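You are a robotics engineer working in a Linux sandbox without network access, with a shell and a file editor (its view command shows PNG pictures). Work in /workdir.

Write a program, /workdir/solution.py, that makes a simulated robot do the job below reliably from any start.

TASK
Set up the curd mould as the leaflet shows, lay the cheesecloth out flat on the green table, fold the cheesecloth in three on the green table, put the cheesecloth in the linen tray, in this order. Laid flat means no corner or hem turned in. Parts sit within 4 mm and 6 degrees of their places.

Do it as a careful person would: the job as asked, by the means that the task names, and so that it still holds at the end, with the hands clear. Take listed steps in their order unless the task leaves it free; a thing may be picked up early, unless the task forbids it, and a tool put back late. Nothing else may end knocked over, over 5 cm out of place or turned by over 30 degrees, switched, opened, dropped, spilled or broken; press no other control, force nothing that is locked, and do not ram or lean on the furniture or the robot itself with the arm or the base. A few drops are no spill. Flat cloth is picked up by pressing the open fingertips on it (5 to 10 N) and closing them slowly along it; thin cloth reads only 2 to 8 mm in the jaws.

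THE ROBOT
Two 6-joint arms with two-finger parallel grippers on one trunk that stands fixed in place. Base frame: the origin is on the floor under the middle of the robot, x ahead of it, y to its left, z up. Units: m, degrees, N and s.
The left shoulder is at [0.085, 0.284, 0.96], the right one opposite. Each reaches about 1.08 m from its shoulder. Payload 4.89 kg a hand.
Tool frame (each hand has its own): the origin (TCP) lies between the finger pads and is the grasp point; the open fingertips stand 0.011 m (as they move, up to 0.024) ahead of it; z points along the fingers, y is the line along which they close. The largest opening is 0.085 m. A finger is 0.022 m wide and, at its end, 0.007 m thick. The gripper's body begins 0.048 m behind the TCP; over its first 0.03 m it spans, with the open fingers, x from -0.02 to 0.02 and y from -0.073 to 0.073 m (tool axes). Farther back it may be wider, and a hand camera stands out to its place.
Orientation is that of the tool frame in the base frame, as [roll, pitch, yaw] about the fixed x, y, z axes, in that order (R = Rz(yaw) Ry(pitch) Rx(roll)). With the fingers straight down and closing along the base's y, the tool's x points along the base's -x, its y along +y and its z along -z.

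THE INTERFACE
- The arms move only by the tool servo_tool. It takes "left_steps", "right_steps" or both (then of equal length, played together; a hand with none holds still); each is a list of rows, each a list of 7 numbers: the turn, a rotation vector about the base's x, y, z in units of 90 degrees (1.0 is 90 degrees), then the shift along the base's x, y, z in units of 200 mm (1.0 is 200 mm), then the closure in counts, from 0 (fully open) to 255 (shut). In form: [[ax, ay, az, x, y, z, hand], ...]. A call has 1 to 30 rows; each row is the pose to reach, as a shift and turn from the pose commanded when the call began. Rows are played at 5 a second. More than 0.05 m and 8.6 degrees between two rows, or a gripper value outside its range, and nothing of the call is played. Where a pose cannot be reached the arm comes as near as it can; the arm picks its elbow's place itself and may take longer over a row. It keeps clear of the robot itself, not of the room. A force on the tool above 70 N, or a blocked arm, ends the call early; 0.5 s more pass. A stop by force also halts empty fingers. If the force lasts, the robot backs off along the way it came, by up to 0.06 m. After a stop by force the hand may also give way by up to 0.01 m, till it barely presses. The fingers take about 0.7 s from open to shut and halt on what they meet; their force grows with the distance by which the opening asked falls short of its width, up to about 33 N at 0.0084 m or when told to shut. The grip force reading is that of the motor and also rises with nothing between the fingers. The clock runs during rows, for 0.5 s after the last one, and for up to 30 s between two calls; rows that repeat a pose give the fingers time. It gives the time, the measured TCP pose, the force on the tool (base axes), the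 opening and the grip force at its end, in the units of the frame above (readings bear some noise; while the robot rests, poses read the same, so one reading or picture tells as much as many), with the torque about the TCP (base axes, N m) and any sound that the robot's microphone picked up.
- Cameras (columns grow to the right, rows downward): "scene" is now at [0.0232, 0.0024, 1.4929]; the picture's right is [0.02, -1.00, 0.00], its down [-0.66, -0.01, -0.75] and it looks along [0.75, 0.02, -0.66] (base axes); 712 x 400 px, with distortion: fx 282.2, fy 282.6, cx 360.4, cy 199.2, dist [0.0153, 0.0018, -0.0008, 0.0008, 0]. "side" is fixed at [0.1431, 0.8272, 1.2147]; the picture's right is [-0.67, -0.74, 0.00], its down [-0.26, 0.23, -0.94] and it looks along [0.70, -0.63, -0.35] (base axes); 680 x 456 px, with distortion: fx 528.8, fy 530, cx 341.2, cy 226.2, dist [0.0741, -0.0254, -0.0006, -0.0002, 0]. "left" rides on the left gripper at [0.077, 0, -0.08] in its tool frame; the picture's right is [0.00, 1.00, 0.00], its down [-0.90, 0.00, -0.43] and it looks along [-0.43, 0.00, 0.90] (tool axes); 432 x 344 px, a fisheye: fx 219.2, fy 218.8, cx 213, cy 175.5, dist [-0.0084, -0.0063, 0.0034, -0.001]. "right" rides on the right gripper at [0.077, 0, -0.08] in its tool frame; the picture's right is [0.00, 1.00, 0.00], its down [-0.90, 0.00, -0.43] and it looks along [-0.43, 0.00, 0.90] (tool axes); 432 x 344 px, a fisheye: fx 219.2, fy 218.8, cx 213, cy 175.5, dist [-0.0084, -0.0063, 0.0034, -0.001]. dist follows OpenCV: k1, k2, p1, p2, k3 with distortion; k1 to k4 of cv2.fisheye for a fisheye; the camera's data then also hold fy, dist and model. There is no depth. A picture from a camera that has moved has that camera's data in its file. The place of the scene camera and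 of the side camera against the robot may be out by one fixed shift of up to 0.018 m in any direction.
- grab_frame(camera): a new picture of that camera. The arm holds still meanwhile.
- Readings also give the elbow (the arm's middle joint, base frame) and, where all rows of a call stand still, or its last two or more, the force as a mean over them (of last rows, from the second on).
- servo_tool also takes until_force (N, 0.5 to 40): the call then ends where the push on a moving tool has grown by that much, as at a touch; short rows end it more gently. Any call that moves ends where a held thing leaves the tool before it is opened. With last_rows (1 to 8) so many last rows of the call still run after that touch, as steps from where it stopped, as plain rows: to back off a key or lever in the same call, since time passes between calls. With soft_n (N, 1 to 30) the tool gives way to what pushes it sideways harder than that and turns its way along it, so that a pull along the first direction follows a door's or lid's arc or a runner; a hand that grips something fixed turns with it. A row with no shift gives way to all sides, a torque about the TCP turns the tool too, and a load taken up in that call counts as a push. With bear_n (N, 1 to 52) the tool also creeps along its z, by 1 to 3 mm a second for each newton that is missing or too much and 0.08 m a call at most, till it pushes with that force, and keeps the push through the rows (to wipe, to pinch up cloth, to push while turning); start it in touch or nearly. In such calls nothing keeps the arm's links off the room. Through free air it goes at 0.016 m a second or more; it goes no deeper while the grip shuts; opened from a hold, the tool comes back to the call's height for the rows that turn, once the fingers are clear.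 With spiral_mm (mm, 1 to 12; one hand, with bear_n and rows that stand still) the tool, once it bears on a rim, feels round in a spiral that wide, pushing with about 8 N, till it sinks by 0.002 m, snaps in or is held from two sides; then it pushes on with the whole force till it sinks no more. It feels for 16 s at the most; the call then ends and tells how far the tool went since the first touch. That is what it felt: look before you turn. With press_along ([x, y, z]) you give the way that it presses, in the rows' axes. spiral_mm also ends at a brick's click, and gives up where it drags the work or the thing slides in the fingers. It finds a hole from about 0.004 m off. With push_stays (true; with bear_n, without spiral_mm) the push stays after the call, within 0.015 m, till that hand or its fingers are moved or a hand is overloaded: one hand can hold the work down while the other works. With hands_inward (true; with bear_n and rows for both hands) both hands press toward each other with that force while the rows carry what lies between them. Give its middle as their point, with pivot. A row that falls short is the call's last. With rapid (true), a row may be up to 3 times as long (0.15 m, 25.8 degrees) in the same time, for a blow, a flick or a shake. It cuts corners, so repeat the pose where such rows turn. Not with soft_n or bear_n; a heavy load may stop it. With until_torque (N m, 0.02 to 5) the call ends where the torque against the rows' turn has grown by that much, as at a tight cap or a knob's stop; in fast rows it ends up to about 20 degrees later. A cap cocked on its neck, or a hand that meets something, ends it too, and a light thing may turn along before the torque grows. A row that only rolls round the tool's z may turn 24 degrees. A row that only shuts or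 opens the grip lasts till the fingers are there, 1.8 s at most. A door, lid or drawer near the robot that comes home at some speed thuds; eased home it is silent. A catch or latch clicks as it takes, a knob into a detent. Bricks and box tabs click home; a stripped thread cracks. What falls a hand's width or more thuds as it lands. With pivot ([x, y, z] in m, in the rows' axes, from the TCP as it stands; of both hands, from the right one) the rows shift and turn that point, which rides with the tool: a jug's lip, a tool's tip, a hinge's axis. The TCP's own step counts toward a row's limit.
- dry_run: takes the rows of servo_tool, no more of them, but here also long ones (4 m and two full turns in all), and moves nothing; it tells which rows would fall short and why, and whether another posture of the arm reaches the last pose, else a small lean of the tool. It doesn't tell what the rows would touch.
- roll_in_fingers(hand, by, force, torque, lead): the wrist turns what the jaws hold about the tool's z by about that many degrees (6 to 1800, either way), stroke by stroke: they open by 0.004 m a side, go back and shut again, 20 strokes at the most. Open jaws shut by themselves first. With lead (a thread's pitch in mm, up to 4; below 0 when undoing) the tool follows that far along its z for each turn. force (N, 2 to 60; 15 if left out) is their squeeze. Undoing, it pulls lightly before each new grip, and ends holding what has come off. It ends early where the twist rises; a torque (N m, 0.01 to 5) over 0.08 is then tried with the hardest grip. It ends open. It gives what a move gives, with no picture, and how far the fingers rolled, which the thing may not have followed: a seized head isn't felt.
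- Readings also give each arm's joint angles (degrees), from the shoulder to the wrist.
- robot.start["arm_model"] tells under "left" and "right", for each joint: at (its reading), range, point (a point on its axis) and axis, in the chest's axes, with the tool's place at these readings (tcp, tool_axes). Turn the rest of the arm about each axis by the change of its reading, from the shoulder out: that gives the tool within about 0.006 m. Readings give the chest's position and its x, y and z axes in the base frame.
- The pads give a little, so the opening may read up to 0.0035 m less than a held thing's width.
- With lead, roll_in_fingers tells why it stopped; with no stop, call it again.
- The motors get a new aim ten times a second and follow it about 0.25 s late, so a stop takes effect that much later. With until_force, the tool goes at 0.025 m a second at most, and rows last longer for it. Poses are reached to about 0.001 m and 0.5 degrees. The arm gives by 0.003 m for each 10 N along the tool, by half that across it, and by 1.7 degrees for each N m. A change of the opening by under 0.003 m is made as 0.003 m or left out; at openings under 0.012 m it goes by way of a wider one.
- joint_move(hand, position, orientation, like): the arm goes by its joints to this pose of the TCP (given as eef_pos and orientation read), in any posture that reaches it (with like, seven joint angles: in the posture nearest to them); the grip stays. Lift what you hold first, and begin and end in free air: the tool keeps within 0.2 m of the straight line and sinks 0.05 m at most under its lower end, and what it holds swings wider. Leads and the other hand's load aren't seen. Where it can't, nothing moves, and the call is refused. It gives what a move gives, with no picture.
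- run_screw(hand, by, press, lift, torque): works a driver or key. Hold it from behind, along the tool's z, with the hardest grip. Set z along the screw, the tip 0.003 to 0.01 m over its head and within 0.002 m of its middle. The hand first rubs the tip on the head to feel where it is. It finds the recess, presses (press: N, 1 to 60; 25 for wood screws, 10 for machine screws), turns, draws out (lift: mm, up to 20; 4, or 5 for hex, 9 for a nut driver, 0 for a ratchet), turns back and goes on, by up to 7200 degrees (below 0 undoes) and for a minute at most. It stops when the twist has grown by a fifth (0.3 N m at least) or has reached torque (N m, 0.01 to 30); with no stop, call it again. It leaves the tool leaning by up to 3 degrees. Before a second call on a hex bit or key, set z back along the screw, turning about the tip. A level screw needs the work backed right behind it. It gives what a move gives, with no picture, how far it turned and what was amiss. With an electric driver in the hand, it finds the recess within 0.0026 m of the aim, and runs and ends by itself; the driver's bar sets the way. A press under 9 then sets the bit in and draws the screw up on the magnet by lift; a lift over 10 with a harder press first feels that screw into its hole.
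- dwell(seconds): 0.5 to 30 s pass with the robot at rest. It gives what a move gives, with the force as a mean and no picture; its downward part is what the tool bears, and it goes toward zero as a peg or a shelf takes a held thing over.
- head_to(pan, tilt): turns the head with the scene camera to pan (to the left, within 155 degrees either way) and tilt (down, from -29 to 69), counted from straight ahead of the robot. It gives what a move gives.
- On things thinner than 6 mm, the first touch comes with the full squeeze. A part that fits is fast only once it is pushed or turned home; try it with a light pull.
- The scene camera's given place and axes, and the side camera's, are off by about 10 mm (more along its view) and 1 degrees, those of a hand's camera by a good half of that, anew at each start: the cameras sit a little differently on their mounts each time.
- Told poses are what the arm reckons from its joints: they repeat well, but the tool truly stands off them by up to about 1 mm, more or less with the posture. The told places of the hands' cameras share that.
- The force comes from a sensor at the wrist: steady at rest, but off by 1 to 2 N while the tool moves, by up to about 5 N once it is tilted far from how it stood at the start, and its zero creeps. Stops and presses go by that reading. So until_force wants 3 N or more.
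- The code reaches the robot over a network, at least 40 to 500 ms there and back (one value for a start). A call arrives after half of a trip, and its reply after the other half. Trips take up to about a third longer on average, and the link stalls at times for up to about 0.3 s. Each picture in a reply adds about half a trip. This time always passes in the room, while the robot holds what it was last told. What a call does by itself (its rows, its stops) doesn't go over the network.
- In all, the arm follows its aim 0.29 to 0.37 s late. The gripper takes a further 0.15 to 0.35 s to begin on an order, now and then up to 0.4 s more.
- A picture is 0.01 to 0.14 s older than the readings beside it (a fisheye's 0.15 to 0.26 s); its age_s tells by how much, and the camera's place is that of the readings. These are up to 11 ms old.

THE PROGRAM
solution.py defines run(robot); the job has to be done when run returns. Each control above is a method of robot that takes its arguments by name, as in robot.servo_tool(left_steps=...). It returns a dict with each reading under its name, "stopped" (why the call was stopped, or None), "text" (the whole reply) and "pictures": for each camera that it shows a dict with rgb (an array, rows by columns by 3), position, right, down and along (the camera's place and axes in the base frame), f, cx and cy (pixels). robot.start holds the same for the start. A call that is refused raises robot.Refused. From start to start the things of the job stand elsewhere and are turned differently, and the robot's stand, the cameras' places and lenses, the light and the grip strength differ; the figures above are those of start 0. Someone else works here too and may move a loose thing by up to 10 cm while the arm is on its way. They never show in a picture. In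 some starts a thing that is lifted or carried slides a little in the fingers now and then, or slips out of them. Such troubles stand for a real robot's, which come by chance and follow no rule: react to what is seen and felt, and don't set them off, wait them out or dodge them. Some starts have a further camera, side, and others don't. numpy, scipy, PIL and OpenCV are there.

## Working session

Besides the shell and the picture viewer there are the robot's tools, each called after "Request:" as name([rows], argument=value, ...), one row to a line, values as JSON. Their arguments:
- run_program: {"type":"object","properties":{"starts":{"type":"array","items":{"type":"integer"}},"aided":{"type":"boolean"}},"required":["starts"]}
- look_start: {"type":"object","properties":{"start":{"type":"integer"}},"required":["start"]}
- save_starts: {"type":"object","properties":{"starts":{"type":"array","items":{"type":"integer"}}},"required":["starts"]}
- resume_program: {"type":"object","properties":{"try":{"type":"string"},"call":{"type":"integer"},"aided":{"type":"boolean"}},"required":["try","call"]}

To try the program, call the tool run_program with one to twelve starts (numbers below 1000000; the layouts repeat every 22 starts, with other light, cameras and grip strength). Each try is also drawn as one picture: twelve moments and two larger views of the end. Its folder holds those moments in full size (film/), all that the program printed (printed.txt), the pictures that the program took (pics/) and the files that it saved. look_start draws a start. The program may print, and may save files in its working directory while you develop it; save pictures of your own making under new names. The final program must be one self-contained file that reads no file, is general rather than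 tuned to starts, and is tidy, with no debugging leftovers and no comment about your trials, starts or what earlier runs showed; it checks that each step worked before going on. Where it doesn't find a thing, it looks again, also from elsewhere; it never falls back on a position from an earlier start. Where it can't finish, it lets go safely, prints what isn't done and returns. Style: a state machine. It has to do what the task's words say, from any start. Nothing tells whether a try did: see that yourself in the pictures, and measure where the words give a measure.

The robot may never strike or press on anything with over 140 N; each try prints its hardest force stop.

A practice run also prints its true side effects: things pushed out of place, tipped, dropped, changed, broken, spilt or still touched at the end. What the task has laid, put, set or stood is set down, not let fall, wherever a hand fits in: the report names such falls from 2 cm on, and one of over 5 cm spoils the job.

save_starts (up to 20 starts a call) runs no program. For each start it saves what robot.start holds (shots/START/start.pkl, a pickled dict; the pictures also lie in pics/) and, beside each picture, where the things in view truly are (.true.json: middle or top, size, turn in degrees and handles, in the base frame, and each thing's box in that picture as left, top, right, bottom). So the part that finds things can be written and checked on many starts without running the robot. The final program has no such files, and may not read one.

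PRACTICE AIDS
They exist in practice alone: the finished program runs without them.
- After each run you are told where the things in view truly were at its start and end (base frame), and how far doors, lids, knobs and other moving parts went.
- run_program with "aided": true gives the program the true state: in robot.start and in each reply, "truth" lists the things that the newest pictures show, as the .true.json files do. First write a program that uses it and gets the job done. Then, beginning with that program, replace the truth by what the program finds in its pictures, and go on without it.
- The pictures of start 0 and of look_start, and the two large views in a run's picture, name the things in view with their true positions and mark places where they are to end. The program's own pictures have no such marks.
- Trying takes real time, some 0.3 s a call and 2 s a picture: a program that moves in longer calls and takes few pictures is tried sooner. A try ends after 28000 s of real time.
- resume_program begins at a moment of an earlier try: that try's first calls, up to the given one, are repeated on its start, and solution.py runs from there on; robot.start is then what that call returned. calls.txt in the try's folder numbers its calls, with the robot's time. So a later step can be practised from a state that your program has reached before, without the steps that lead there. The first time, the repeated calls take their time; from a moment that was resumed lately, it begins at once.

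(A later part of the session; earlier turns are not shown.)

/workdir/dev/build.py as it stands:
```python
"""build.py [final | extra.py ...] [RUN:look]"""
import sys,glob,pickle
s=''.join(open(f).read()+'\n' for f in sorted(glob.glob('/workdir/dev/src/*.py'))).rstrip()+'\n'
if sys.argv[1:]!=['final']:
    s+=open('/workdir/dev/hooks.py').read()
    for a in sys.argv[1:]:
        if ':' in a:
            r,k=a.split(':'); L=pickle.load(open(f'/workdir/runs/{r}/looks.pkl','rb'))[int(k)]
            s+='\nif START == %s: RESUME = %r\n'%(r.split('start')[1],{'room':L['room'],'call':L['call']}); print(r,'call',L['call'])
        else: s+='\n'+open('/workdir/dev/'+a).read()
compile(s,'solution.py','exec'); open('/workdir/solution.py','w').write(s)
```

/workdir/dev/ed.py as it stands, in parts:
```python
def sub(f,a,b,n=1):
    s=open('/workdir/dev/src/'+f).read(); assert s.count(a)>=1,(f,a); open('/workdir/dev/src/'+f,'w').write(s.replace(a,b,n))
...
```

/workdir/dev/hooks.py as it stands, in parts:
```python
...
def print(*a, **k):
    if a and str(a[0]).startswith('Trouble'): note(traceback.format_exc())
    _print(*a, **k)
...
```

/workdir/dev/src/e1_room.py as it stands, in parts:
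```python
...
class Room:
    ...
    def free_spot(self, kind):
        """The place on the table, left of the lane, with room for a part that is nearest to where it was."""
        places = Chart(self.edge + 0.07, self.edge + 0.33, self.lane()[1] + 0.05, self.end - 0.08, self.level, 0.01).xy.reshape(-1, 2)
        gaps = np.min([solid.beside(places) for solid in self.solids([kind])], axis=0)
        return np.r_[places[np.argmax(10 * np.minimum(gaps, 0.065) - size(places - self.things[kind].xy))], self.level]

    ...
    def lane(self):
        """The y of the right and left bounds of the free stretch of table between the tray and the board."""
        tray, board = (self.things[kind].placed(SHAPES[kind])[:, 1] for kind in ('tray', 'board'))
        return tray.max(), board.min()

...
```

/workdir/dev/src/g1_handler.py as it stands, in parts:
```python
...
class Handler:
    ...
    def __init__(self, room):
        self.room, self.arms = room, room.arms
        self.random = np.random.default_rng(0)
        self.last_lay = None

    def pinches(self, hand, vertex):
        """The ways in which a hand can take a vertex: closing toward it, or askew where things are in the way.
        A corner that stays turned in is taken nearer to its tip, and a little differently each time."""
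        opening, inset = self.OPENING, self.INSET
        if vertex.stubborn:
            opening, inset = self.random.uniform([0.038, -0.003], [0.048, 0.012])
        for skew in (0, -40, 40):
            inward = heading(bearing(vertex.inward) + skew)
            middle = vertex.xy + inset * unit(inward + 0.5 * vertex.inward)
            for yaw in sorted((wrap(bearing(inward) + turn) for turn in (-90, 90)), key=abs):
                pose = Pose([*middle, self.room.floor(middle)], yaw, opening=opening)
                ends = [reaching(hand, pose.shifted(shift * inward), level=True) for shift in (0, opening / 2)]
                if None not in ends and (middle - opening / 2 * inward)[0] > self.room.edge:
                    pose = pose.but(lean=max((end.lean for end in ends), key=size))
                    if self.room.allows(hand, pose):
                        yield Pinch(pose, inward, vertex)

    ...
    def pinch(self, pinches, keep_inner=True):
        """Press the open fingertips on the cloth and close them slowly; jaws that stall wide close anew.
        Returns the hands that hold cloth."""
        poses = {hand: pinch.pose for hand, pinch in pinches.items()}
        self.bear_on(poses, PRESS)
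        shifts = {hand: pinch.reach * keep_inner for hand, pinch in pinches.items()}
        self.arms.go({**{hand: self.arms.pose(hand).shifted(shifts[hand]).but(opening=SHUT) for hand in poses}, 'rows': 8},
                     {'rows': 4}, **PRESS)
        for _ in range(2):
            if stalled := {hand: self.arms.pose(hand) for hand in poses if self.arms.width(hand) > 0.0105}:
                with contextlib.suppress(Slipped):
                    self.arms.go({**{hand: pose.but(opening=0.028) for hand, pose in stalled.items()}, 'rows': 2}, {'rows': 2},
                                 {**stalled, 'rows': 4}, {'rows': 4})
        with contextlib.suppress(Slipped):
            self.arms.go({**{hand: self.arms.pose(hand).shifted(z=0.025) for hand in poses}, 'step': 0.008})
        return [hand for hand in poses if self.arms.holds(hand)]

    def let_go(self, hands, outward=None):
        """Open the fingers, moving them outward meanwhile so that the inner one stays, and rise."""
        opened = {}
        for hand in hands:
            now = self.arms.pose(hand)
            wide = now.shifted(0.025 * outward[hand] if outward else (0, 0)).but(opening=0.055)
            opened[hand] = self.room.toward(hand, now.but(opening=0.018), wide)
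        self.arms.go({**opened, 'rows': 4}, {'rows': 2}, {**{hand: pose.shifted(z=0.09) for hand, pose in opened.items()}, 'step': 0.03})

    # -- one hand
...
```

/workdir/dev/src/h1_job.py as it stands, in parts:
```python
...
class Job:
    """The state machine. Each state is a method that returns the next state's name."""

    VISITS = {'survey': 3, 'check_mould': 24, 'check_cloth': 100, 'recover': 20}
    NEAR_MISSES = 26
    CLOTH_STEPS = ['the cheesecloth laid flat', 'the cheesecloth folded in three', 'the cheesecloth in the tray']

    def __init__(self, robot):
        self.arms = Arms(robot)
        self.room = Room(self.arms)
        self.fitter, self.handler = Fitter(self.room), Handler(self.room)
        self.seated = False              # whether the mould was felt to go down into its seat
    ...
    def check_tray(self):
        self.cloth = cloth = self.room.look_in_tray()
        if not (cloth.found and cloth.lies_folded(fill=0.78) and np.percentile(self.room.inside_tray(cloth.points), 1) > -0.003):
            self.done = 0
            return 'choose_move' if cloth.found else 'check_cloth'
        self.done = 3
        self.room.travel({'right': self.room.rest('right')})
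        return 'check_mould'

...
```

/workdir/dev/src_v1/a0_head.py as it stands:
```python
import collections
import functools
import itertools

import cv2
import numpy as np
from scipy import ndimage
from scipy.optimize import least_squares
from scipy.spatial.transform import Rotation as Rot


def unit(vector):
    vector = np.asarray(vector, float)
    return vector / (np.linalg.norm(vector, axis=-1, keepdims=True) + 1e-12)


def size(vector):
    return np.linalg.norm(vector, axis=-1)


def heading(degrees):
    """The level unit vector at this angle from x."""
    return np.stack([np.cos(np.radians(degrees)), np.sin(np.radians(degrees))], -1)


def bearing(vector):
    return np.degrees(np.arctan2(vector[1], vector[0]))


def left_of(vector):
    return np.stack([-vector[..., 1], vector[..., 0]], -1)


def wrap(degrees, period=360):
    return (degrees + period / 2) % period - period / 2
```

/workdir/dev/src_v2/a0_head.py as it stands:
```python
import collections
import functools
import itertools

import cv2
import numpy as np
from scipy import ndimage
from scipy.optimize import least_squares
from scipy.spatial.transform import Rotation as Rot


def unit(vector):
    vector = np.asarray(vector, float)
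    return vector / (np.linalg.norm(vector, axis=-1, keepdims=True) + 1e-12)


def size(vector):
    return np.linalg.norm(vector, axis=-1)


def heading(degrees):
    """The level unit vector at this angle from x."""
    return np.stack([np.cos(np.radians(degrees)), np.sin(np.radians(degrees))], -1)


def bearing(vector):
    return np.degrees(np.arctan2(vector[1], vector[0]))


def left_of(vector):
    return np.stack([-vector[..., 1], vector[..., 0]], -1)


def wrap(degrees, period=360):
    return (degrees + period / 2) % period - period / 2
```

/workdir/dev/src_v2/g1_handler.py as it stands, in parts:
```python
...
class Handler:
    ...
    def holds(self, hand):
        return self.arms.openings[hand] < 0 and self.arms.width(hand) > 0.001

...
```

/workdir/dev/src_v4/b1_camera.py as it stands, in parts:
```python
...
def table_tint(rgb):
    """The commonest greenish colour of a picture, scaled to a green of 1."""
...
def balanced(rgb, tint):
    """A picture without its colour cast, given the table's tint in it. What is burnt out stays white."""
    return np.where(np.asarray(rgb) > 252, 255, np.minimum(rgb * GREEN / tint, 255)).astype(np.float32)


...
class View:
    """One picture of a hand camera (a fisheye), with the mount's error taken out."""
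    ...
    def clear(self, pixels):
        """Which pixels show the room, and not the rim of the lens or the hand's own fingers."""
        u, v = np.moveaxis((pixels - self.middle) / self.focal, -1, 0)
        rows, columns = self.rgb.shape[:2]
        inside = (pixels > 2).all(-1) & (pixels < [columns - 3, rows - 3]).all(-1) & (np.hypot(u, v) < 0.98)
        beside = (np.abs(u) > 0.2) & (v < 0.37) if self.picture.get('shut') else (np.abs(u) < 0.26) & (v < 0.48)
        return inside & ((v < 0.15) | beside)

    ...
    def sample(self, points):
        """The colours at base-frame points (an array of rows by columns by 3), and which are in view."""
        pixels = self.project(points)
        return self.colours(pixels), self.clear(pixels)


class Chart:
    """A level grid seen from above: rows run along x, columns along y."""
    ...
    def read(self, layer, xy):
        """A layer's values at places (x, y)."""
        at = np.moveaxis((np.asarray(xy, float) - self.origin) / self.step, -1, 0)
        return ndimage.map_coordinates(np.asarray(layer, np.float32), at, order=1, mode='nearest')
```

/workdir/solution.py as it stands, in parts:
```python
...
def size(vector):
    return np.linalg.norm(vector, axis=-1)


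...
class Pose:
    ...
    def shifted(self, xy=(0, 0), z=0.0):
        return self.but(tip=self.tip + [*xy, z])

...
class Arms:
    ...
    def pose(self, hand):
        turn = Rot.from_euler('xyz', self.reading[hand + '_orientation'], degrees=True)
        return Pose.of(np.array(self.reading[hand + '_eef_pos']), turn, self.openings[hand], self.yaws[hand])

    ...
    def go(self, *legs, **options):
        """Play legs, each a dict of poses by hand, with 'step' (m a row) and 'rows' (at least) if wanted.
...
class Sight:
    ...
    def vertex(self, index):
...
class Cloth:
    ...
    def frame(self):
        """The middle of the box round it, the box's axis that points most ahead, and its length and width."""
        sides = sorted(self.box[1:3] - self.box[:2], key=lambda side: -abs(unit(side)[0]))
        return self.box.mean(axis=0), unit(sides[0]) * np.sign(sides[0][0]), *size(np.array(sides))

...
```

```bash
cd /workdir; cp -r dev/src dev/src_v5; cat > /tmp/e.py <<'EOF'
exec(open('/workdir/dev/ed.py').read())
sub('g1_handler.py',"""        self.last_lay = None

""","""        self.last_lay = None
        self.missed = collections.deque(maxlen=4)        # the vertices at which the last pinches came up empty

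""")
sub('g1_handler.py',"""        opening, inset = self.OPENING, self.INSET
        if vertex.stubborn:""","""        if sum(size(vertex.xy - place) < 0.022 for place in self.missed) > 1:
            return
        opening, inset = self.OPENING, self.INSET
        if vertex.stubborn:""")
sub('g1_handler.py',"""        return [hand for hand in poses if self.arms.holds(hand)]
""","""        held = [hand for hand in poses if self.arms.holds(hand)]
        self.missed.extend(pinch.vertex.xy for hand, pinch in pinches.items() if pinch.vertex and hand not in held)
        if len(held) == len(poses):
            self.missed.clear()
        return held
""")
sub('g1_handler.py',"""        self.arms.go({**opened, 'rows': 4}, {'rows': 2}, {**{hand: pose.shifted(z=0.09) for hand, pose in opened.items()}, 'step': 0.03})""",
"""        self.arms.go({**opened, 'rows': 4}, {'rows': 2},
                     {**{hand: pose.shifted(z=0.09) for hand, pose in opened.items()}, 'step': 0.03})""")
sub('e1_room.py',"""        places = Chart(self.edge + 0.07, self.edge + 0.33, self.lane()[1] + 0.05, self.end - 0.08, self.level, 0.01).xy.reshape(-1, 2)
""","""        chart = Chart(self.edge + 0.07, self.edge + 0.33, self.lane()[1] + 0.05, self.end - 0.08, self.level, 0.01)
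        places = chart.xy.reshape(-1, 2)
""")
sub('h1_job.py',"1) > -0.003):","1) > -0.006):")
sub('h1_job.py',"'check_cloth': 100","'check_cloth': 70")
EOF
python /tmp/e.py; python dev/build.py final; python -m pyflakes solution.py 2>&1 | head; wc solution.py; sed -n 1,12p solution.py; cat dev/src/b1_camera.py dev/src/b2_things.py
```

```text
python3.13: No module named pyflakes
 1585  9575 83371 solution.py
import collections
import contextlib
import itertools
import re

import cv2
import numpy as np
from scipy import ndimage
from scipy.optimize import least_squares
from scipy.spatial.transform import Rotation as Rot



# ---------------------------------------------------------------- pictures

GREEN = np.array([0.67, 1.0, 0.73])      # the table's colour in white light, scaled to a green of 1


def table_tint(rgb):
    """The commonest greenish colour of a picture, scaled to a green of 1."""
    rgb = np.asarray(rgb, float)[::3, ::3].reshape(-1, 3)
    tints = (rgb / np.maximum(rgb[:, 1:2], 1))[(rgb[:, 1] > 30) & (rgb[:, 1] < 250)]
    tints = tints[(tints[:, 0] < 1.0) & (tints[:, 2] < 1.1) & (tints[:, 0] + tints[:, 2] < 1.65)]
    if len(tints) < 200:
        return GREEN
    counts = np.histogram2d(tints[:, 0], tints[:, 2], bins=55, range=[[0, 1.1], [0, 1.1]])[0]
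    peak = 0.01 + 0.02 * np.array(np.unravel_index(np.argmax(ndimage.gaussian_filter(counts, 1.0)), counts.shape))
    return np.median(tints[size(tints[:, ::2] - peak) < 0.09], axis=0)


def balanced(rgb, tint):
    """A picture without its colour cast, given the table's tint in it. What is burnt out stays white."""
    return np.where(np.asarray(rgb) > 252, 255, np.minimum(rgb * GREEN / tint, 255)).astype(np.float32)


def not_table(colours):
    """Red beyond the table's share of it, over green: 0 on the table in sun or shade, 0.3 on white, more on wood."""
    return (colours[..., 0] - GREEN[0] * colours[..., 1]) / (colours[..., 1] + 8)


class View:
    """One picture of a hand camera (a fisheye), with the mount's error taken out."""

    def __init__(self, picture, mount_error=np.zeros(6)):
        self.picture = picture
        self.rgb = picture['rgb']
        self.focal = np.array([picture['f'], picture['fy']])
        self.middle = np.array([picture['cx'], picture['cy']])
        self.dist = np.array(picture['dist'], float)
        told = Rot.from_matrix(np.array([picture[k] for k in ('right', 'down', 'along')]).T)
        self.place = np.array(picture['position']) + told.apply(mount_error[3:])
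        self.axes = (told * Rot.from_rotvec(mount_error[:3])).as_matrix()

    def project(self, points):
        """Base-frame points to pixels."""
        q = (np.asarray(points, float) - self.place) @ self.axes
        r = np.hypot(q[..., 0], q[..., 1]) + 1e-12
        angle = np.arctan2(r, q[..., 2])
        bent = angle * np.polyval([*self.dist[::-1], 1.0], np.minimum(angle, 1.3) ** 2)
        return self.middle + self.focal * q[..., :2] * (bent / r)[..., None]

    def on_level(self, points, z):
        """Where the rays through these points meet the level z."""
        rays = np.asarray(points, float) - self.place
        return self.place + rays * ((z - self.place[2]) / rays[..., 2])[..., None]

    def clear(self, pixels):
        """Which pixels show the room, and not the rim of the lens or the hand's own fingers."""
        u, v = np.moveaxis((pixels - self.middle) / self.focal, -1, 0)
        rows, columns = self.rgb.shape[:2]
        inside = (pixels > 2).all(-1) & (pixels < [columns - 3, rows - 3]).all(-1) & (np.hypot(u, v) < 0.98)
        beside = (np.abs(u) > 0.2) & (v < 0.37) if self.picture.get('shut') else (np.abs(u) < 0.26) & (v < 0.48)
        return inside & ((v < 0.15) | beside)

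    def colours(self, pixels):
        """The colours at pixels (an array of rows by columns by 2)."""
        return np.maximum(cv2.remap(self.rgb, pixels.astype(np.float32), None, cv2.INTER_CUBIC), 1.0)

    def sample(self, points):
        """The colours at base-frame points (an array of rows by columns by 3), and which are in view."""
        pixels = self.project(points)
        return self.colours(pixels), self.clear(pixels)


class Chart:
    """A level grid seen from above: rows run along x, columns along y."""

    def __init__(self, x0, x1, y0, y1, z, step):
        self.origin, self.z, self.step = np.array([x0, y0]), z, step
        x, y = np.meshgrid(np.arange(x0, x1, step), np.arange(y0, y1, step), indexing='ij')
        self.points = np.dstack([x, y, np.full_like(x, z)])
        self.xy = self.points[..., :2]

    def place(self, pixels):
        """(column, row) to (x, y)."""
        return self.origin + np.asarray(pixels, float)[..., ::-1] * self.step

    def read(self, layer, xy):
        """A layer's values at places (x, y)."""
        at = np.moveaxis((np.asarray(xy, float) - self.origin) / self.step, -1, 0)
        return ndimage.map_coordinates(np.asarray(layer, np.float32), at, order=1, mode='nearest')

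# ---------------------------------------------------------------- rigid things

def circle(radius, z):
    return np.c_[radius * heading(np.arange(0, 360, 10)), np.full(36, z)]


def block(length, width, low, high):
    return np.array([[x * length / 2, y * width / 2, z] for x in (-1, 1) for y in (-1, 1) for z in (low, high)])


SHAPES = {                               # convex bodies as they show in a picture, standing on z = 0
    'board': block(0.131, 0.131, 0.003, 0.018),
    'mould': np.r_[circle(0.0395, 0.002), circle(0.0472, 0.059)],
    'follower': np.r_[circle(0.039, 0.011), circle(0.039, 0.013)],
    'tray': block(0.40, 0.211, 0.004, 0.028),
}


class Thing:
    """A rigid thing: its kind, the middle of its foot, its turn, and the share of its outline that was seen."""

    def __init__(self, kind, foot, turn=Rot.identity(), seen=0.0):
        self.kind, self.foot, self.turn, self.seen = kind, np.array(foot, float), turn, seen
        self.xy = self.foot[:2]
        self.yaw = bearing(turn.apply([1, 0, 0]))
        self.up = turn.apply([0, 0, 1])
        self.tilt = np.degrees(np.arccos(min(self.up[2], 1.0)))

    def moved(self, change):
        """Shifted by change[:3] and turned about its foot by the rotation vector change[3:6]."""
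        return Thing(self.kind, self.foot + change[:3], Rot.from_rotvec(change[3:6]) * self.turn)

    def placed(self, local):
        return self.foot + self.turn.apply(local)

    def outline(self, view):
        """Points of its outline in a view (in its own axes), and the outward normals in the picture."""
        shape = SHAPES[self.kind]
        flat = view.on_level(self.placed(shape), view.place[2] - 0.2)[:, :2]
        hull = shape[cv2.convexHull((flat * 1000).astype(np.float32), returnPoints=False)[:, 0]]
        points, along = [], []
        for a, b in zip(hull, np.roll(hull, -1, axis=0)):
            count = max(1, int(size(b - a) / 0.007)) if self.kind != 'mould' or a[2] == b[2] else 0
            points += [a + (b - a) * (i + 0.5) / count for i in range(count)]
            along += [unit(b - a) * 0.001] * count
        points = np.array(points)
        pixels = view.project(self.placed(points))
        normals = left_of(unit(view.project(self.placed(points + along)) - pixels))
        outward = np.sign(np.sum(normals * (pixels - pixels.mean(axis=0))))
        return points, normals * outward

    def edges(self, view, reach):
        """The picture's edges within so many pixels of its outline: own points, pixels, normals, share found."""
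        points, normals = self.outline(view)
        pixels = view.project(self.placed(points))
        steps = np.arange(-reach - 3, reach + 3.1, 0.5)
        across = pixels[:, None] + normals[:, None] * steps[:, None]
        colours = ndimage.gaussian_filter1d(view.colours(across), 1.5, axis=1)
        if self.kind == 'mould':
            signal = colours[..., 2]
            fits = (signal[:, :-12] > 1.5 * signal[:, 12:]) & (not_table(colours[:, :-12]) > 0.15)
        else:
            signal = colours[..., 0] - (1.0 if view.picture.get('shut') else GREEN[0]) * colours[..., 1]
            hue = not_table(colours)
            fits = (hue[:, :-12] > 0.5) & (hue[:, 12:] < (0.42 if view.picture.get('shut') else 0.2))
            if self.kind == 'follower' and view.picture.get('propped'):
                darker = (hue[:, :-12] > 0.5) & (colours[:, 12:, 1] > 1.4 * colours[:, :-12, 1])
                over_table = fits.any(axis=1, keepdims=True)
                signal, fits = np.where(over_table, signal, -colours[..., 1]), np.where(over_table, fits, darker)
        fall = -np.gradient(signal, axis=1)
        best = 6 + np.argmax(fall[:, 6:-6] * fits, axis=1)
        rows = np.arange(len(points))
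        near = best[:, None] + np.arange(-3, 4)
        weights = np.maximum(fall[rows[:, None], near], 0) ** 2 + 1e-9
        offsets = (steps[near] * weights).sum(axis=1) / weights.sum(axis=1)
        in_view = view.clear(across).all(axis=1)
        found = fits[rows, best - 6] & in_view
        close = np.abs(offsets) < max(1.5, 0.3 / size(self.foot - view.place))
        return (points[found], (pixels + normals * offsets[:, None])[found], normals[found],
                np.sum(found & close) / max(in_view.sum(), len(points) / 2))


STANDING = np.array([0.05, 0.05, 1e-4, 1e-3, 1e-3, 0.3])      # how far a fit may shift and turn a thing
LOOSE = np.array([0.02, 0.02, 0.006, 0.1, 0.1, 0.3])
FREE = np.array([0.05, 0.05, 0.03, 0.5, 0.5, 0.3])
MOUNT_PLAY = np.array([0.009, 0.009, 0.009, 0.005, 0.005, 0.009])


def fit_outline(thing, pictures, mount_error, play=STANDING, calibrate=False):
    """Move a thing till its outline matches the pictures; with calibrate, the camera on its mount too."""
    guess = np.r_[np.zeros(7), mount_error if calibrate else []]

    def unpack(guess):
        error = guess[7:] if calibrate else mount_error
        return thing.moved(guess[:6]), [View(picture, error) for picture in pictures], error

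    def misses(guess, edges):
        moved, views, error = unpack(guess)
        out = [guess[:6] / play, guess[6:7] / 0.0003, error / MOUNT_PLAY]
        for view, (points, pixels, normals, _) in zip(views, edges):
            if len(points):
                out.append(((view.project(moved.placed(points)) - pixels) * normals).sum(axis=1) + 1000 * guess[6])
        return np.concatenate(out)

    for reach in (14, 8, 4, 3):
        moved, views, _ = unpack(guess)
        edges = [moved.edges(view, reach) for view in views]
        guess = least_squares(misses, guess, args=(edges,), loss='cauchy', f_scale=reach / 4, x_scale='jac',
                              max_nfev=20).x
    moved, views, error = unpack(guess)
    moved.seen = min(moved.edges(view, 3)[3] for view in views)
    return moved, error


def colour_layers(view, chart):
    """Where a chart shows bare table, wood and white, and where it is in view."""
    colours, seen = view.sample(chart.points)
    hue, blue = not_table(colours), colours[..., 2] / colours[..., 1] - GREEN[2]
    table = seen & (np.abs(hue) < 0.15) & (np.abs(blue) < 0.14)
    return table, seen & (hue > 0.55), seen & (hue > 0.15) & (hue < 0.55) & (blue > 0.03), seen


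def guesses(kind, view, level, count=3):
    """The likeliest places of a thing: its colour within its footprint, and green table all round."""
    shape = SHAPES[kind]
    x, y = view.place[:2]
    chart = Chart(x - 0.4, x + 0.5, y - 0.5, y + 0.5, level + shape[:, 2].mean(), 0.005)
    table, wood, white, seen = colour_layers(view, chart)
    own = {'mould': white, 'board': wood + 0.7 * white}.get(kind, wood)          # the mould may stand on the board
    inner, outer = ((layer + 0.5 * ~seen).astype(np.float32) for layer in (own, table))
    half = np.abs(shape[:, :2]).max(axis=0)
    span = np.arange(-(size(half) // chart.step) - 6, size(half) // chart.step + 7) * chart.step
    grid = np.dstack(np.meshgrid(span, span, indexing='ij'))
    yaws = {'board': np.arange(0, 90, 7.5), 'tray': np.arange(-90, 90, 4.0)}.get(kind, [0.0])
    scores = []
    for yaw in yaws:
        local = np.abs(np.dstack([grid @ heading(yaw), grid @ heading(yaw + 90)]))
        beyond = (local - half).max(axis=2) if len(yaws) > 1 else size(local) - half[0]
        inside, around = beyond < -0.003, (beyond > 0.006) & (beyond < 0.025)
        scores.append(cv2.filter2D(inner, -1, inside / inside.sum()) + cv2.filter2D(outer, -1, around / around.sum()))
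    best = np.max(scores, axis=0)
    peaks = np.argwhere((best == ndimage.maximum_filter(best, 9)) & (best > 1.45))
    peaks = sorted(peaks, key=lambda peak: -best[tuple(peak)])[:count]
    return [Thing(kind, [*chart.xy[i, j], level],
                  Rot.from_euler('z', yaws[int(np.argmax([score[i, j] for score in scores]))], degrees=True))
            for i, j in peaks]


def guess_propped(kind, view, board, leaflet):
    """The likeliest place of a part that lies on or against the board: the mould is white, the follower dark wood."""
    x, y, level = board.foot
    chart = Chart(x - 0.2, x + 0.2, y - 0.2, y + 0.2, level + 0.015 + SHAPES[kind][:, 2].mean(), 0.004)
    table, wood, white, _ = colour_layers(view, chart)
    light = view.sample(chart.points)[0][..., 1]
    own = (white if kind == 'mould' else wood & (light < 0.8 * np.median(light[table]))).astype(float)
    for solid in leaflet:
        own[solid.beside(chart.xy) < 0.035] = 0
    score = ndimage.gaussian_filter(own, 0.025 / chart.step) - ndimage.gaussian_filter(own, 0.045 / chart.step)
    score[size(chart.xy - board.xy) > 0.14] = -1
    return Thing(kind, [*chart.xy[np.unravel_index(np.argmax(score), score.shape)], level + 0.015])


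def spot(kind, picture, mount_error, level):
    """The thing of this kind that stands on the table in a picture, or None."""
    fits = [fit_outline(guess, [picture], mount_error)[0] for guess in guesses(kind, View(picture, mount_error), level)]
    return max((fit for fit in fits if fit.seen > 0.62), key=lambda fit: fit.seen, default=None)
```

```bash
cd /workdir; python - <<'EOF'
s=open('dev/src/a0_head.py').read()
if not s.startswith('"""'):
    s='''"""Set up the curd mould, lay the cheesecloth flat, fold it in three and put it in the linen tray.

Everything is found with the hand cameras. The job is the state machine in the class Job at the end: after every
action it looks at the result, and goes on, repeats the step or recovers. Units: m, degrees, N; base frame.
"""
'''+s
open('dev/src/a0_head.py','w').write(s)
EOF
python dev/build.py final; python - <<'EOF'
import ast,re,collections
s=open('/workdir/solution.py').read()
t=ast.parse(s)
names=set()
for n in ast.walk(t):
    if isinstance(n,(ast.FunctionDef,ast.ClassDef)): names.add(n.name)
    if isinstance(n,ast.Name) and isinstance(n.ctx,ast.Store): names.add(n.id)
    if isinstance(n,ast.Attribute) and isinstance(n.ctx,ast.Store): names.add(n.attr)
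    if isinstance(n,ast.alias): names.add(n.asname or n.name)
    if isinstance(n,ast.arg): names.add(n.arg)
for n in sorted(names):
    if len(re.findall(r'\b'+n+r'\b',s))<2: print('once',n)
print(max(map(len,s.splitlines())))
EOF
grep -n -B3 -A2 '^# -----' solution.py | head -40; nproc
```

```text
129
42-
43-
44-
45:# ---------------------------------------------------------------- pictures
46-
47-GREEN = np.array([0.67, 1.0, 0.73])      # the table's colour in white light, scaled to a green of 1
--
132-        return ndimage.map_coordinates(np.asarray(layer, np.float32), at, order=1, mode='nearest')
133-
134-
135:# ---------------------------------------------------------------- rigid things
136-
137-def circle(radius, z):
--
300-    return max((fit for fit in fits if fit.seen > 0.62), key=lambda fit: fit.seen, default=None)
301-
302-
303:# ---------------------------------------------------------------- arms
304-
305-HANDS = ('left', 'right')
--
531-        return self.go({**{hand: self.pose(hand) for hand in hands}, 'rows': rows}, **options)
532-
533-
534:# ---------------------------------------------------------------- the cloth in a picture
535-
536-CLOTH = 0.316                            # the cheesecloth's side
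--
713-                and 0.27 < self.share < 0.39 and self.area > fill * self.sides.prod())
714-
715-
716:# ---------------------------------------------------------------- the table and what stands on it
717-
718-USUAL_LEVEL = 0.74                       # only to aim the first look; the table's height is then felt
--
964-        return cloth
965-
966-
967:# ---------------------------------------------------------------- setting up the mould
968-
2
```

```bash
cd /workdir; python - <<'EOF'
s=open('dev/src/a0_head.py').read().rstrip()+'\n'
open('dev/src/a0_head.py','w').write(s)
EOF
python dev/build.py final; sed -n 36,48p solution.py; cp solution.py dev/final_v1.py
```

```text
def left_of(vector):
    return np.stack([-vector[..., 1], vector[..., 0]], -1)


def wrap(degrees, period=360):
    return (degrees + period / 2) % period - period / 2


# ---------------------------------------------------------------- pictures

GREEN = np.array([0.67, 1.0, 0.73])      # the table's colour in white light, scaled to a green of 1
```

Request:
run_program(starts=[344,345,346,347,348,349,350,351,352,353])

```text
start 344: the program ran to its end; ended at 449 s after 223 calls; force stops 0; side effects: none; picture: runs/055_start344/film.png
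truly, at the start (base frame, m): draining board middle [0.721, 0.244, 0.753], turned 109.0 degrees; white curd mould middle [0.881, 0.366, 0.769], turned 167.0 degrees; wooden follower middle [0.658, 0.414, 0.762], turned 109.0 degrees; cheesecloth middle [0.857, 0.0, 0.759], its own corners [[0.801, -0.007, 0.741], [0.882, -0.084, 0.741], [0.875, 0.108, 0.746], [0.814, 0.073, 0.741]], 23% lying open; green table top [0.875, 0.0, 0.74], turned -90.0 degrees; cheese tray top [0.825, -0.35, 0.746], turned -90.0 degrees; linen tray middle [0.825, -0.35, 0.755], turned -90.0 degrees
truly, at the end (base frame, m): draining board middle [0.721, 0.244, 0.753], turned 109.0 degrees; white curd mould middle [0.722, 0.245, 0.787], turned 173.0 degrees; wooden follower middle [0.723, 0.243, 0.818], turned 104.0 degrees; cheesecloth middle [0.815, -0.326, 0.754], its own corners [[0.663, -0.355, 0.747], [0.95, -0.313, 0.747], [0.973, -0.287, 0.752], [0.674, -0.269, 0.747]], 34% lying open; green table top [0.875, 0.0, 0.74], turned -90.0 degrees; cheese tray top [0.825, -0.35, 0.746], turned -90.0 degrees; linen tray middle [0.825, -0.35, 0.755], turned -90.0 degrees
Trouble in fit_part: Slipped('stopped in row 7 (left hand): the held thing left the tool; the commanded pose is now the measured one')

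start 345: the program ran to its end; ended at 368 s after 196 calls; force stops 0; side effects: none; picture: runs/055_start345/film.png
truly, at the start (base frame, m): draining board middle [0.806, 0.179, 0.753], turned -15.0 degrees; white curd mould middle [0.856, 0.431, 0.769], turned 173.0 degrees; wooden follower middle [0.707, 0.385, 0.762], turned -94.0 degrees; cheesecloth middle [0.842, -0.088, 0.764], its own corners [[0.789, -0.104, 0.741], [0.857, -0.169, 0.744], [0.784, -0.119, 0.77], [0.845, 0.001, 0.741]], 20% lying open; cheese tray top [0.825, -0.4, 0.746], turned -90.0 degrees
truly, at the end (base frame, m): draining board middle [0.806, 0.179, 0.753], turned -15.0 degrees; white curd mould middle [0.806, 0.178, 0.787], turned 172.0 degrees; wooden follower middle [0.807, 0.178, 0.818], turned -94.0 degrees; cheesecloth middle [0.813, -0.383, 0.754], its own corners [[0.651, -0.359, 0.773], [0.672, -0.416, 0.746], [0.979, -0.402, 0.749], [0.955, -0.358, 0.775]], 32% lying open; green table top [0.875, -0.05, 0.74], turned -90.0 degrees; cheese tray top [0.825, -0.4, 0.746], turned -90.0 degrees; linen tray middle [0.825, -0.4, 0.755], turned -90.0 degrees

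start 346: the program ran to its end; ended at 346 s after 190 calls; force stops 0; side effects: none; picture: runs/055_start346/film.png
truly, at the start (base frame, m): draining board middle [0.841, 0.338, 0.753], turned 3.0 degrees; white curd mould middle [0.839, 0.562, 0.769], turned -177.0 degrees; wooden follower middle [0.673, 0.376, 0.762], turned -171.0 degrees; cheesecloth middle [0.765, 0.104, 0.765], its own corners [[0.706, 0.093, 0.741], [0.773, 0.017, 0.748], [0.717, 0.082, 0.784], [0.783, 0.181, 0.741]], 19% lying open; green table top [0.875, 0.1, 0.74], turned -90.0 degrees; cheese tray top [0.825, -0.25, 0.746], turned -90.0 degrees; linen tray middle [0.825, -0.25, 0.755], turned -90.0 degrees
truly, at the end (base frame, m): draining board middle [0.841, 0.338, 0.753], turned 3.0 degrees; white curd mould middle [0.841, 0.339, 0.787], turned -178.0 degrees; wooden follower middle [0.842, 0.34, 0.818], turned -175.0 degrees; cheesecloth middle [0.81, -0.23, 0.753], its own corners [[0.665, -0.268, 0.747], [0.973, -0.254, 0.747], [0.96, -0.199, 0.773], [0.664, -0.189, 0.762]], 29% lying open; green table top [0.875, 0.1, 0.74], turned -90.0 degrees; cheese tray top [0.825, -0.25, 0.746], turned -90.0 degrees; linen tray middle [0.825, -0.25, 0.755], turned -90.0 degrees

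start 347: the program ran to its end; ended at 721 s after 342 calls; force stops 0; side effects: none; picture: runs/055_start347/film.png
truly, at the start (base frame, m): draining board middle [0.798, 0.134, 0.753], turned -90.0 degrees; white curd mould middle [0.865, 0.333, 0.769], turned -95.0 degrees; wooden follower middle [0.74, 0.416, 0.762], turned 6.0 degrees; cheesecloth middle [0.833, -0.132, 0.764], its own corners [[0.779, -0.15, 0.741], [0.848, -0.217, 0.742], [0.791, -0.166, 0.78], [0.823, -0.036, 0.741]], 20% lying open; green table top [0.875, -0.1, 0.74], turned -90.0 degrees; cheese tray top [0.825, -0.45, 0.746], turned -90.0 degrees; linen tray middle [0.825, -0.45, 0.755], turned -90.0 degrees
truly, at the end (base frame, m): draining board middle [0.798, 0.134, 0.753], turned -90.0 degrees; white curd mould middle [0.798, 0.134, 0.787], turned -95.0 degrees; wooden follower middle [0.799, 0.134, 0.818], turned 11.0 degrees; cheesecloth middle [0.815, -0.402, 0.754], its own corners [[0.978, -0.374, 0.768], [0.675, -0.376, 0.749], [0.663, -0.447, 0.747], [0.96, -0.445, 0.747]], 30% lying open; green table top [0.875, -0.1, 0.74], turned -90.0 degrees; cheese tray top [0.825, -0.45, 0.746], turned -90.0 degrees; linen tray middle [0.825, -0.45, 0.755], turned -90.0 degrees

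start 348: the program ran to its end; ended at 396 s after 196 calls; force stops 0; side effects: none; picture: runs/055_start348/film.png
truly, at the start (base frame, m): draining board middle [0.783, 0.132, 0.753], turned 96.0 degrees; white curd mould middle [0.869, 0.338, 0.769], turned -97.0 degrees; wooden follower middle [0.742, 0.317, 0.762], turned -46.0 degrees; cheesecloth middle [0.873, -0.1, 0.764], its own corners [[0.84, -0.074, 0.741], [0.857, -0.18, 0.742], [0.776, -0.09, 0.741], [0.924, 0.001, 0.741]], 20% lying open; green table top [0.875, -0.05, 0.74], turned -90.0 degrees; cheese tray top [0.825, -0.4, 0.746], turned -90.0 degrees; linen tray middle [0.825, -0.4, 0.755], turned -90.0 degrees
truly, at the end (base frame, m): draining board middle [0.783, 0.132, 0.753], turned 96.0 degrees; white curd mould middle [0.782, 0.133, 0.787], turned -98.0 degrees; wooden follower middle [0.784, 0.133, 0.818], turned -46.0 degrees; cheesecloth middle [0.817, -0.376, 0.755], its own corners [[0.659, -0.402, 0.747], [0.67, -0.339, 0.771], [0.96, -0.332, 0.747], [0.964, -0.441, 0.747]], 34% lying open; green table top [0.875, -0.05, 0.74], turned -90.0 degrees; cheese tray top [0.825, -0.4, 0.746], turned -90.0 degrees; linen tray middle [0.825, -0.4, 0.755], turned -90.0 degrees

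start 349: the program ran to its end; ended at 756 s after 352 calls; force stops 0; side effects: none; picture: runs/055_start349/film.png
truly, at the start (base frame, m): draining board middle [0.834, 0.163, 0.753], turned -82.0 degrees; white curd mould middle [0.824, 0.439, 0.769], turned 77.0 degrees; wooden follower middle [0.683, 0.345, 0.762], turned 118.0 degrees; cheesecloth middle [0.818, -0.101, 0.764], its own corners [[0.765, -0.089, 0.741], [0.817, -0.182, 0.741], [0.765, -0.113, 0.775], [0.819, -0.005, 0.741]], 17% lying open; green table top [0.875, -0.1, 0.74], turned -90.0 degrees; cheese tray top [0.825, -0.45, 0.746], turned -90.0 degrees
truly, at the end (base frame, m): draining board middle [0.834, 0.163, 0.753], turned -82.0 degrees; white curd mould middle [0.834, 0.164, 0.787], turned 75.0 degrees; wooden follower middle [0.835, 0.164, 0.818], turned 123.0 degrees; cheesecloth middle [0.809, -0.404, 0.754], its own corners [[0.652, -0.377, 0.766], [0.664, -0.419, 0.746], [0.961, -0.452, 0.748], [0.952, -0.36, 0.77]], 31% lying open; green table top [0.875, -0.1, 0.74], turned -90.0 degrees; cheese tray top [0.825, -0.45, 0.746], turned -90.0 degrees; linen tray middle [0.825, -0.45, 0.755], turned -90.0 degrees

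start 350: the program ran to its end; ended at 438 s after 211 calls; force stops 0; side effects: none; picture: runs/055_start350/film.png
truly, at the start (base frame, m): draining board middle [0.726, 0.187, 0.753], turned -171.0 degrees; white curd mould middle [0.86, 0.367, 0.769], turned -90.0 degrees; wooden follower middle [0.732, 0.429, 0.762], turned 89.0 degrees; cheesecloth middle [0.802, -0.056, 0.761], its own corners [[0.757, -0.042, 0.75], [0.839, -0.132, 0.741], [0.767, 0.016, 0.769], [0.749, 0.016, 0.741]], 20% lying open; green table top [0.875, 0.0, 0.74], turned -90.0 degrees; cheese tray top [0.825, -0.35, 0.746], turned -90.0 degrees; linen tray middle [0.825, -0.35, 0.755], turned -90.0 degrees
truly, at the end (base frame, m): draining board middle [0.726, 0.187, 0.753], turned -171.0 degrees; white curd mould middle [0.726, 0.187, 0.787], turned -93.0 degrees; wooden follower middle [0.726, 0.186, 0.818], turned 85.0 degrees; cheesecloth middle [0.813, -0.33, 0.754], its own corners [[0.966, -0.379, 0.747], [0.669, -0.384, 0.747], [0.659, -0.315, 0.767], [0.957, -0.289, 0.748]], 29% lying open; green table top [0.875, 0.0, 0.74], turned -90.0 degrees; cheese tray top [0.825, -0.35, 0.746], turned -90.0 degrees; linen tray middle [0.825, -0.35, 0.755], turned -90.0 degrees

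start 351: the program ran to its end; ended at 3107 s after 1423 calls; force stops 0; side effects: none; picture: runs/055_start351/film.png
truly, at the start (base frame, m): draining board middle [0.741, 0.491, 0.753], turned 3.0 degrees; white curd mould middle [0.877, 0.466, 0.769], turned -92.0 degrees; wooden follower middle [0.837, 0.285, 0.762], turned 59.0 degrees; cheesecloth middle [0.854, 0.06, 0.765], its own corners [[0.814, 0.05, 0.743], [0.869, -0.024, 0.741], [0.8, 0.028, 0.748], [0.834, 0.157, 0.741]], 18% lying open; cheese tray top [0.825, -0.3, 0.746], turned -90.0 degrees; linen tray middle [0.825, -0.3, 0.755], turned -90.0 degrees
truly, at the end (base frame, m): draining board middle [0.741, 0.491, 0.753], turned 3.0 degrees; white curd mould middle [0.741, 0.491, 0.787], turned -93.0 degrees; wooden follower middle [0.74, 0.49, 0.818], turned 59.0 degrees; cheesecloth middle [0.729, 0.153, 0.754], its own corners [[0.899, 0.132, 0.741], [0.817, 0.097, 0.751], [0.685, 0.143, 0.772], [0.719, 0.112, 0.774]], 34% lying open; green table top [0.875, 0.05, 0.74], turned -90.0 degrees; cheese tray top [0.825, -0.3, 0.746], turned -90.0 degrees; linen tray middle [0.825, -0.3, 0.755], turned -90.0 degrees
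Trouble in spread: Slipped('stopped in row 10 (left hand): the held thing left the tool; the commanded pose is now the measured one')
Not done: the cheesecloth laid flat
Not done: the cheesecloth folded in three
Not done: the cheesecloth in the tray

start 352: the program ran to its end; ended at 747 s after 398 calls; force stops 0; side effects: none; picture: runs/055_start352/film.png
truly, at the start (base frame, m): draining board middle [0.731, 0.243, 0.753], turned 31.0 degrees; white curd mould middle [0.887, 0.454, 0.769], turned -78.0 degrees; wooden follower middle [0.749, 0.444, 0.762], turned -129.0 degrees; cheesecloth middle [0.844, 0.016, 0.759], its own corners [[0.807, -0.012, 0.741], [0.858, -0.083, 0.742], [0.817, 0.095, 0.758], [0.823, 0.095, 0.741]], 19% lying open; green table top [0.875, 0.05, 0.74], turned -90.0 degrees; cheese tray top [0.825, -0.3, 0.746], turned -90.0 degrees; linen tray middle [0.825, -0.3, 0.755], turned -90.0 degrees
truly, at the end (base frame, m): draining board middle [0.731, 0.243, 0.753], turned 31.0 degrees; white curd mould middle [0.731, 0.243, 0.787], turned -77.0 degrees; wooden follower middle [0.732, 0.242, 0.818], turned -129.0 degrees; cheesecloth middle [0.813, -0.292, 0.756], its own corners [[0.967, -0.249, 0.764], [0.669, -0.273, 0.747], [0.663, -0.281, 0.747], [0.966, -0.292, 0.747]], 31% lying open; green table top [0.875, 0.05, 0.74], turned -90.0 degrees; cheese tray top [0.825, -0.3, 0.746], turned -90.0 degrees; linen tray middle [0.825, -0.3, 0.755], turned -90.0 degrees

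start 353: the program ran to its end; ended at 1209 s after 578 calls; force stops 0; side effects: none; picture: runs/055_start353/film.png
truly, at the start (base frame, m): draining board middle [0.782, 0.137, 0.753], turned 11.0 degrees; white curd mould middle [0.85, 0.415, 0.769], turned -65.0 degrees; wooden follower middle [0.67, 0.398, 0.762], turned -133.0 degrees; cheesecloth middle [0.842, -0.098, 0.765], its own corners [[0.838, -0.041, 0.744], [0.825, -0.167, 0.742], [0.78, -0.096, 0.745], [0.864, -0.019, 0.741]], 17% lying open; cheese tray top [0.825, -0.45, 0.746], turned -90.0 degrees; linen tray middle [0.825, -0.45, 0.755], turned -90.0 degrees
truly, at the end (base frame, m): draining board middle [0.782, 0.137, 0.753], turned 11.0 degrees; white curd mould middle [0.782, 0.137, 0.787], turned -66.0 degrees; wooden follower middle [0.783, 0.137, 0.818], turned -133.0 degrees; cheesecloth middle [0.813, -0.415, 0.754], its own corners [[0.962, -0.469, 0.76], [0.952, -0.376, 0.751], [0.654, -0.371, 0.747], [0.683, -0.447, 0.747]], 34% lying open; green table top [0.875, -0.1, 0.74], turned -90.0 degrees; cheese tray top [0.825, -0.45, 0.746], turned -90.0 degrees; linen tray middle [0.825, -0.45, 0.755], turned -90.0 degrees
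```

```bash
cd /workdir; for s in 344 347 351; do ls runs/055_start$s | head; ls runs/055_start$s/pics | wc -l; ls runs/055_start$s/pics | grep png | tail -22 | tr '\n' ' '; echo; done; tail -5 runs/055_start344/calls.txt | cut -c1-200; ls runs/055_start344/film; cat dev/ends.py | head -40
```

```text
calls.txt
film
film.png
pics
printed.txt
solution.py
158
193_right.png 195_left.png 196_right.png 198_left.png 199_right.png 208_left.png 209_right.png 211_left.png 212_right.png 214_left.png 215_right.png 230_left.png 231_right.png 233_left.png 234_right.png 236_left.png 237_right.png 240_right.png 255_right.png 257_right.png 259_right.png 262_left.png 
calls.txt
film
film.png
pics
printed.txt
solution.py
240
325_right.png 327_left.png 328_right.png 330_left.png 331_right.png 340_left.png 341_right.png 343_left.png 344_right.png 346_left.png 347_right.png 358_left.png 359_right.png 361_left.png 362_right.png 364_left.png 365_right.png 368_right.png 381_right.png 384_right.png 386_right.png 389_left.png 
calls.txt
film
film.png
pics
printed.txt
solution.py
958
940_left.png 941_right.png 943_left.png 944_right.png 955_left.png 956_right.png 958_left.png 959_right.png 961_left.png 962_right.png 974_left.png 975_right.png 977_left.png 978_right.png 980_left.png 981_right.png 989_left.png 990_right.png 992_left.png 993_right.png 995_left.png 996_right.png 
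219 439.7 s grab_frame
220 442.6 s servo_tool
221 445.2 s servo_tool
222 445.4 s grab_frame
223 448.5 s servo_tool
00_0s.png
01_28s.png
02_50s.png
03_73s.png
04_96s.png
05_122s.png
06_149s.png
07_193s.png
08_245s.png
09_306s.png
10_364s.png
11_449s.png
"""ends.py RUNNO : last flat, folded and in-tray looks of each start"""
import sys
a=sys.argv[1:]; sys.argv=['x']; __name__='lib'
exec(open('/workdir/dev/looks.py').read())
T=[]
for d in sorted(glob.glob('/workdir/runs/%s_*'%a[0])):
    r=os.path.basename(d)
    if len(a)>1 and r.split('start')[1] not in a[1:]: continue
    if 'done 3' not in open(d+'/printed.txt').read(): continue
    n=nlooks(r); row=[]
    for k,w in ((n-3,1),(n-2,0.5),(n-1,0.62)):
        im=tile(r,k,330,0.21); m=int(330*(1-w)/2); im=im[:,m:330-m].copy()
        if w<1: cv2.putText(im,r.split('start')[1],(3,14),0,0.45,(0,255,255))
        row.append(im)
    T.append(np.hstack(row))
montage(T,2 if len(T)<9 else 3)
```

View /workdir/runs/055_start344/film.png

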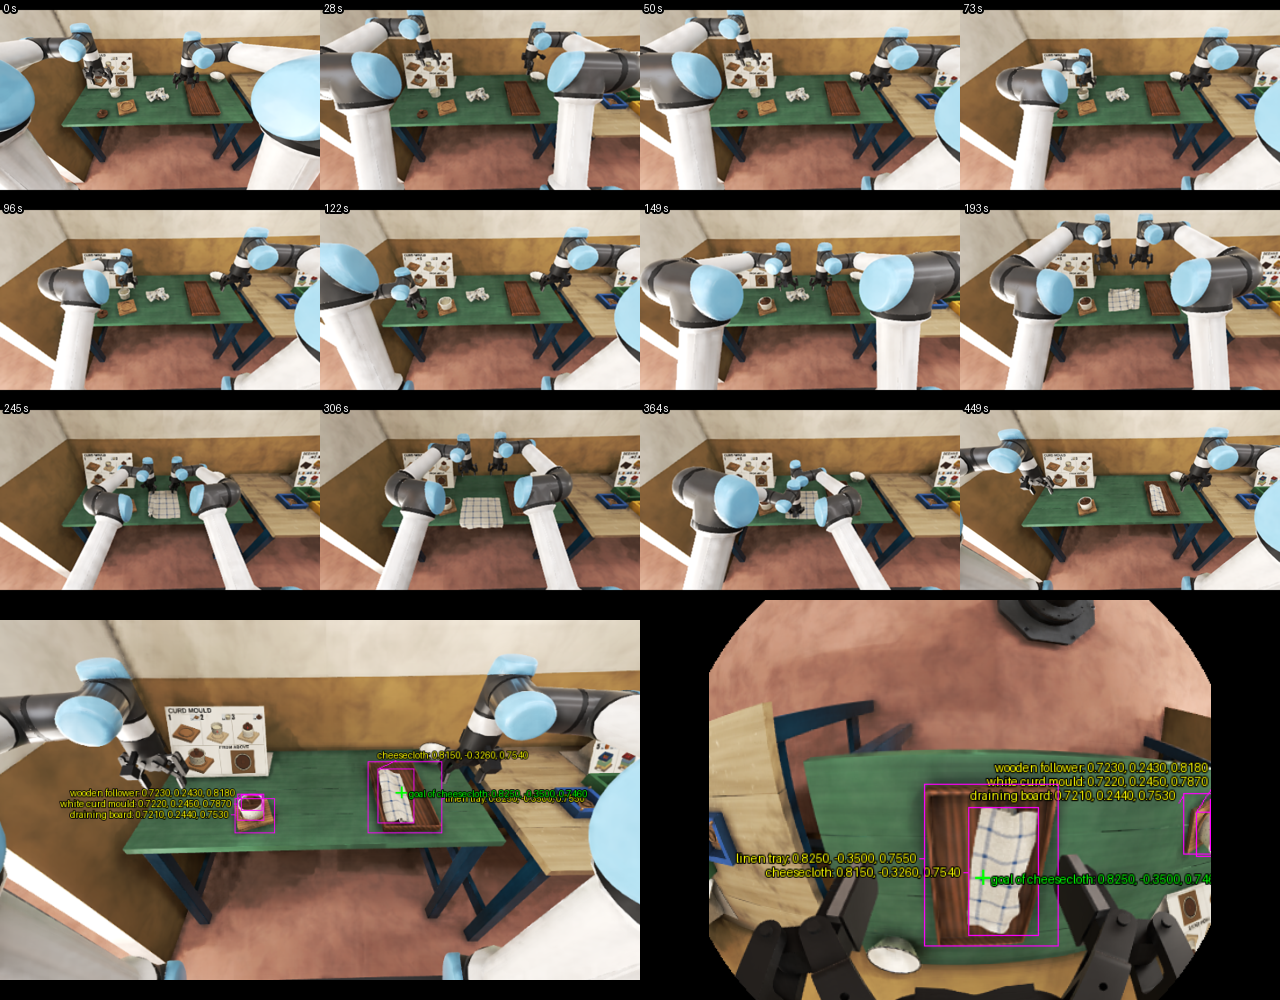

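```bash
cd /workdir; cat runs/055_start344/pics/262_left.json | head -30 | tr -d '\n ' ; echo; cat > dev/final_ends.py <<'EOF'
import glob,json,os,sys,numpy as np,cv2
from PIL import Image
sys.path.insert(0,'/workdir'); import solution as S
def load(f):
    p=json.load(open(f[:-4]+'.json')); rgb=np.array(Image.open(f).convert('RGB'))
    p=dict(p); p['rgb']=S.balanced(rgb,S.table_tint(rgb)); p['shut']=False
    if 'f' not in p: p['f']=p['fx']
    return p
def top(f,cx,cy,hx,hy,z,step=0.00105):
    v=S.View(load(f)); ch=S.Chart(cx-hx,cx+hx,cy-hy,cy+hy,z,step)
    c,_=v.sample(ch.points); return np.ascontiguousarray(np.clip(c,0,255).astype(np.uint8)[::-1,::-1,::-1])
ty={344:0,345:-.05,346:.1,347:-.1,348:-.05,349:-.1,350:0,352:.05,353:-.1}
T=[]
for s,y in ty.items():
    fs=sorted(glob.glob(f'/workdir/runs/055_start{s}/pics/*.png'),key=lambda f:int(os.path.basename(f).split('_')[0]))
    while fs[-1].endswith('left.png'): fs.pop()
    tray=fs[-1]; fs=fs[:-3]
    while fs[-2].endswith('right.png'): fs.pop()
    fold=fs[-6:]; flat=fs[-12:-6]
    pl=[np.array(load(f)['position']) for f in flat[-2:]]; m=(pl[0][1]+pl[1][1])/2
    a=top(flat[-1],0.785,m,0.21,0.2,0.741); b=top(fold[-1],0.785,m-0.07,0.21,0.11,0.741); c=top(tray,0.825,y-0.35,0.21,0.115,0.747)
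    h=min(i.shape[0] for i in (a,b,c)); im=np.hstack([i[:h] for i in (a,b,c)]); cv2.putText(im,str(s),(3,16),0,0.6,(0,255,255),2); T.append(im)
    print(s,[os.path.basename(f) for f in (flat[-1],fold[-1],tray)])
h=min(t.shape[0] for t in T); w=min(t.shape[1] for t in T); T=[t[:h,:w] for t in T]+[np.zeros((h,w,3),np.uint8)]
cv2.imwrite('/workdir/dev/ends_a.png',np.vstack([np.hstack(T[i:i+2]) for i in (0,2)]))
cv2.imwrite('/workdir/dev/ends_b.png',np.vstack([np.hstack(T[i:i+2]) for i in (4,6,8)]))
EOF
python dev/final_ends.py
```

```text
{"position":[0.684,0.2432,1.0057],"right":[-0.0011,1.0,0.0006],"down":[0.9033,0.0006,0.429],"along":[0.429,0.001,-0.9033],"f":219.2,"cx":213.0,"cy":175.5,"fy":218.8,"dist":[-0.0084,-0.0063,0.0034,-0.001],"model":"fisheye","age_s":0.243}
344 ['215_right.png', '237_right.png', '259_right.png']
345 ['187_right.png', '208_right.png', '229_right.png']
346 ['180_right.png', '199_right.png', '220_right.png']
347 ['347_right.png', '365_right.png', '386_right.png']
348 ['189_right.png', '208_right.png', '229_right.png']
349 ['359_right.png', '377_right.png', '398_right.png']
350 ['203_right.png', '222_right.png', '246_right.png']
352 ['402_right.png', '420_right.png', '443_right.png']
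353 ['595_right.png', '613_right.png', '631_right.png']
```

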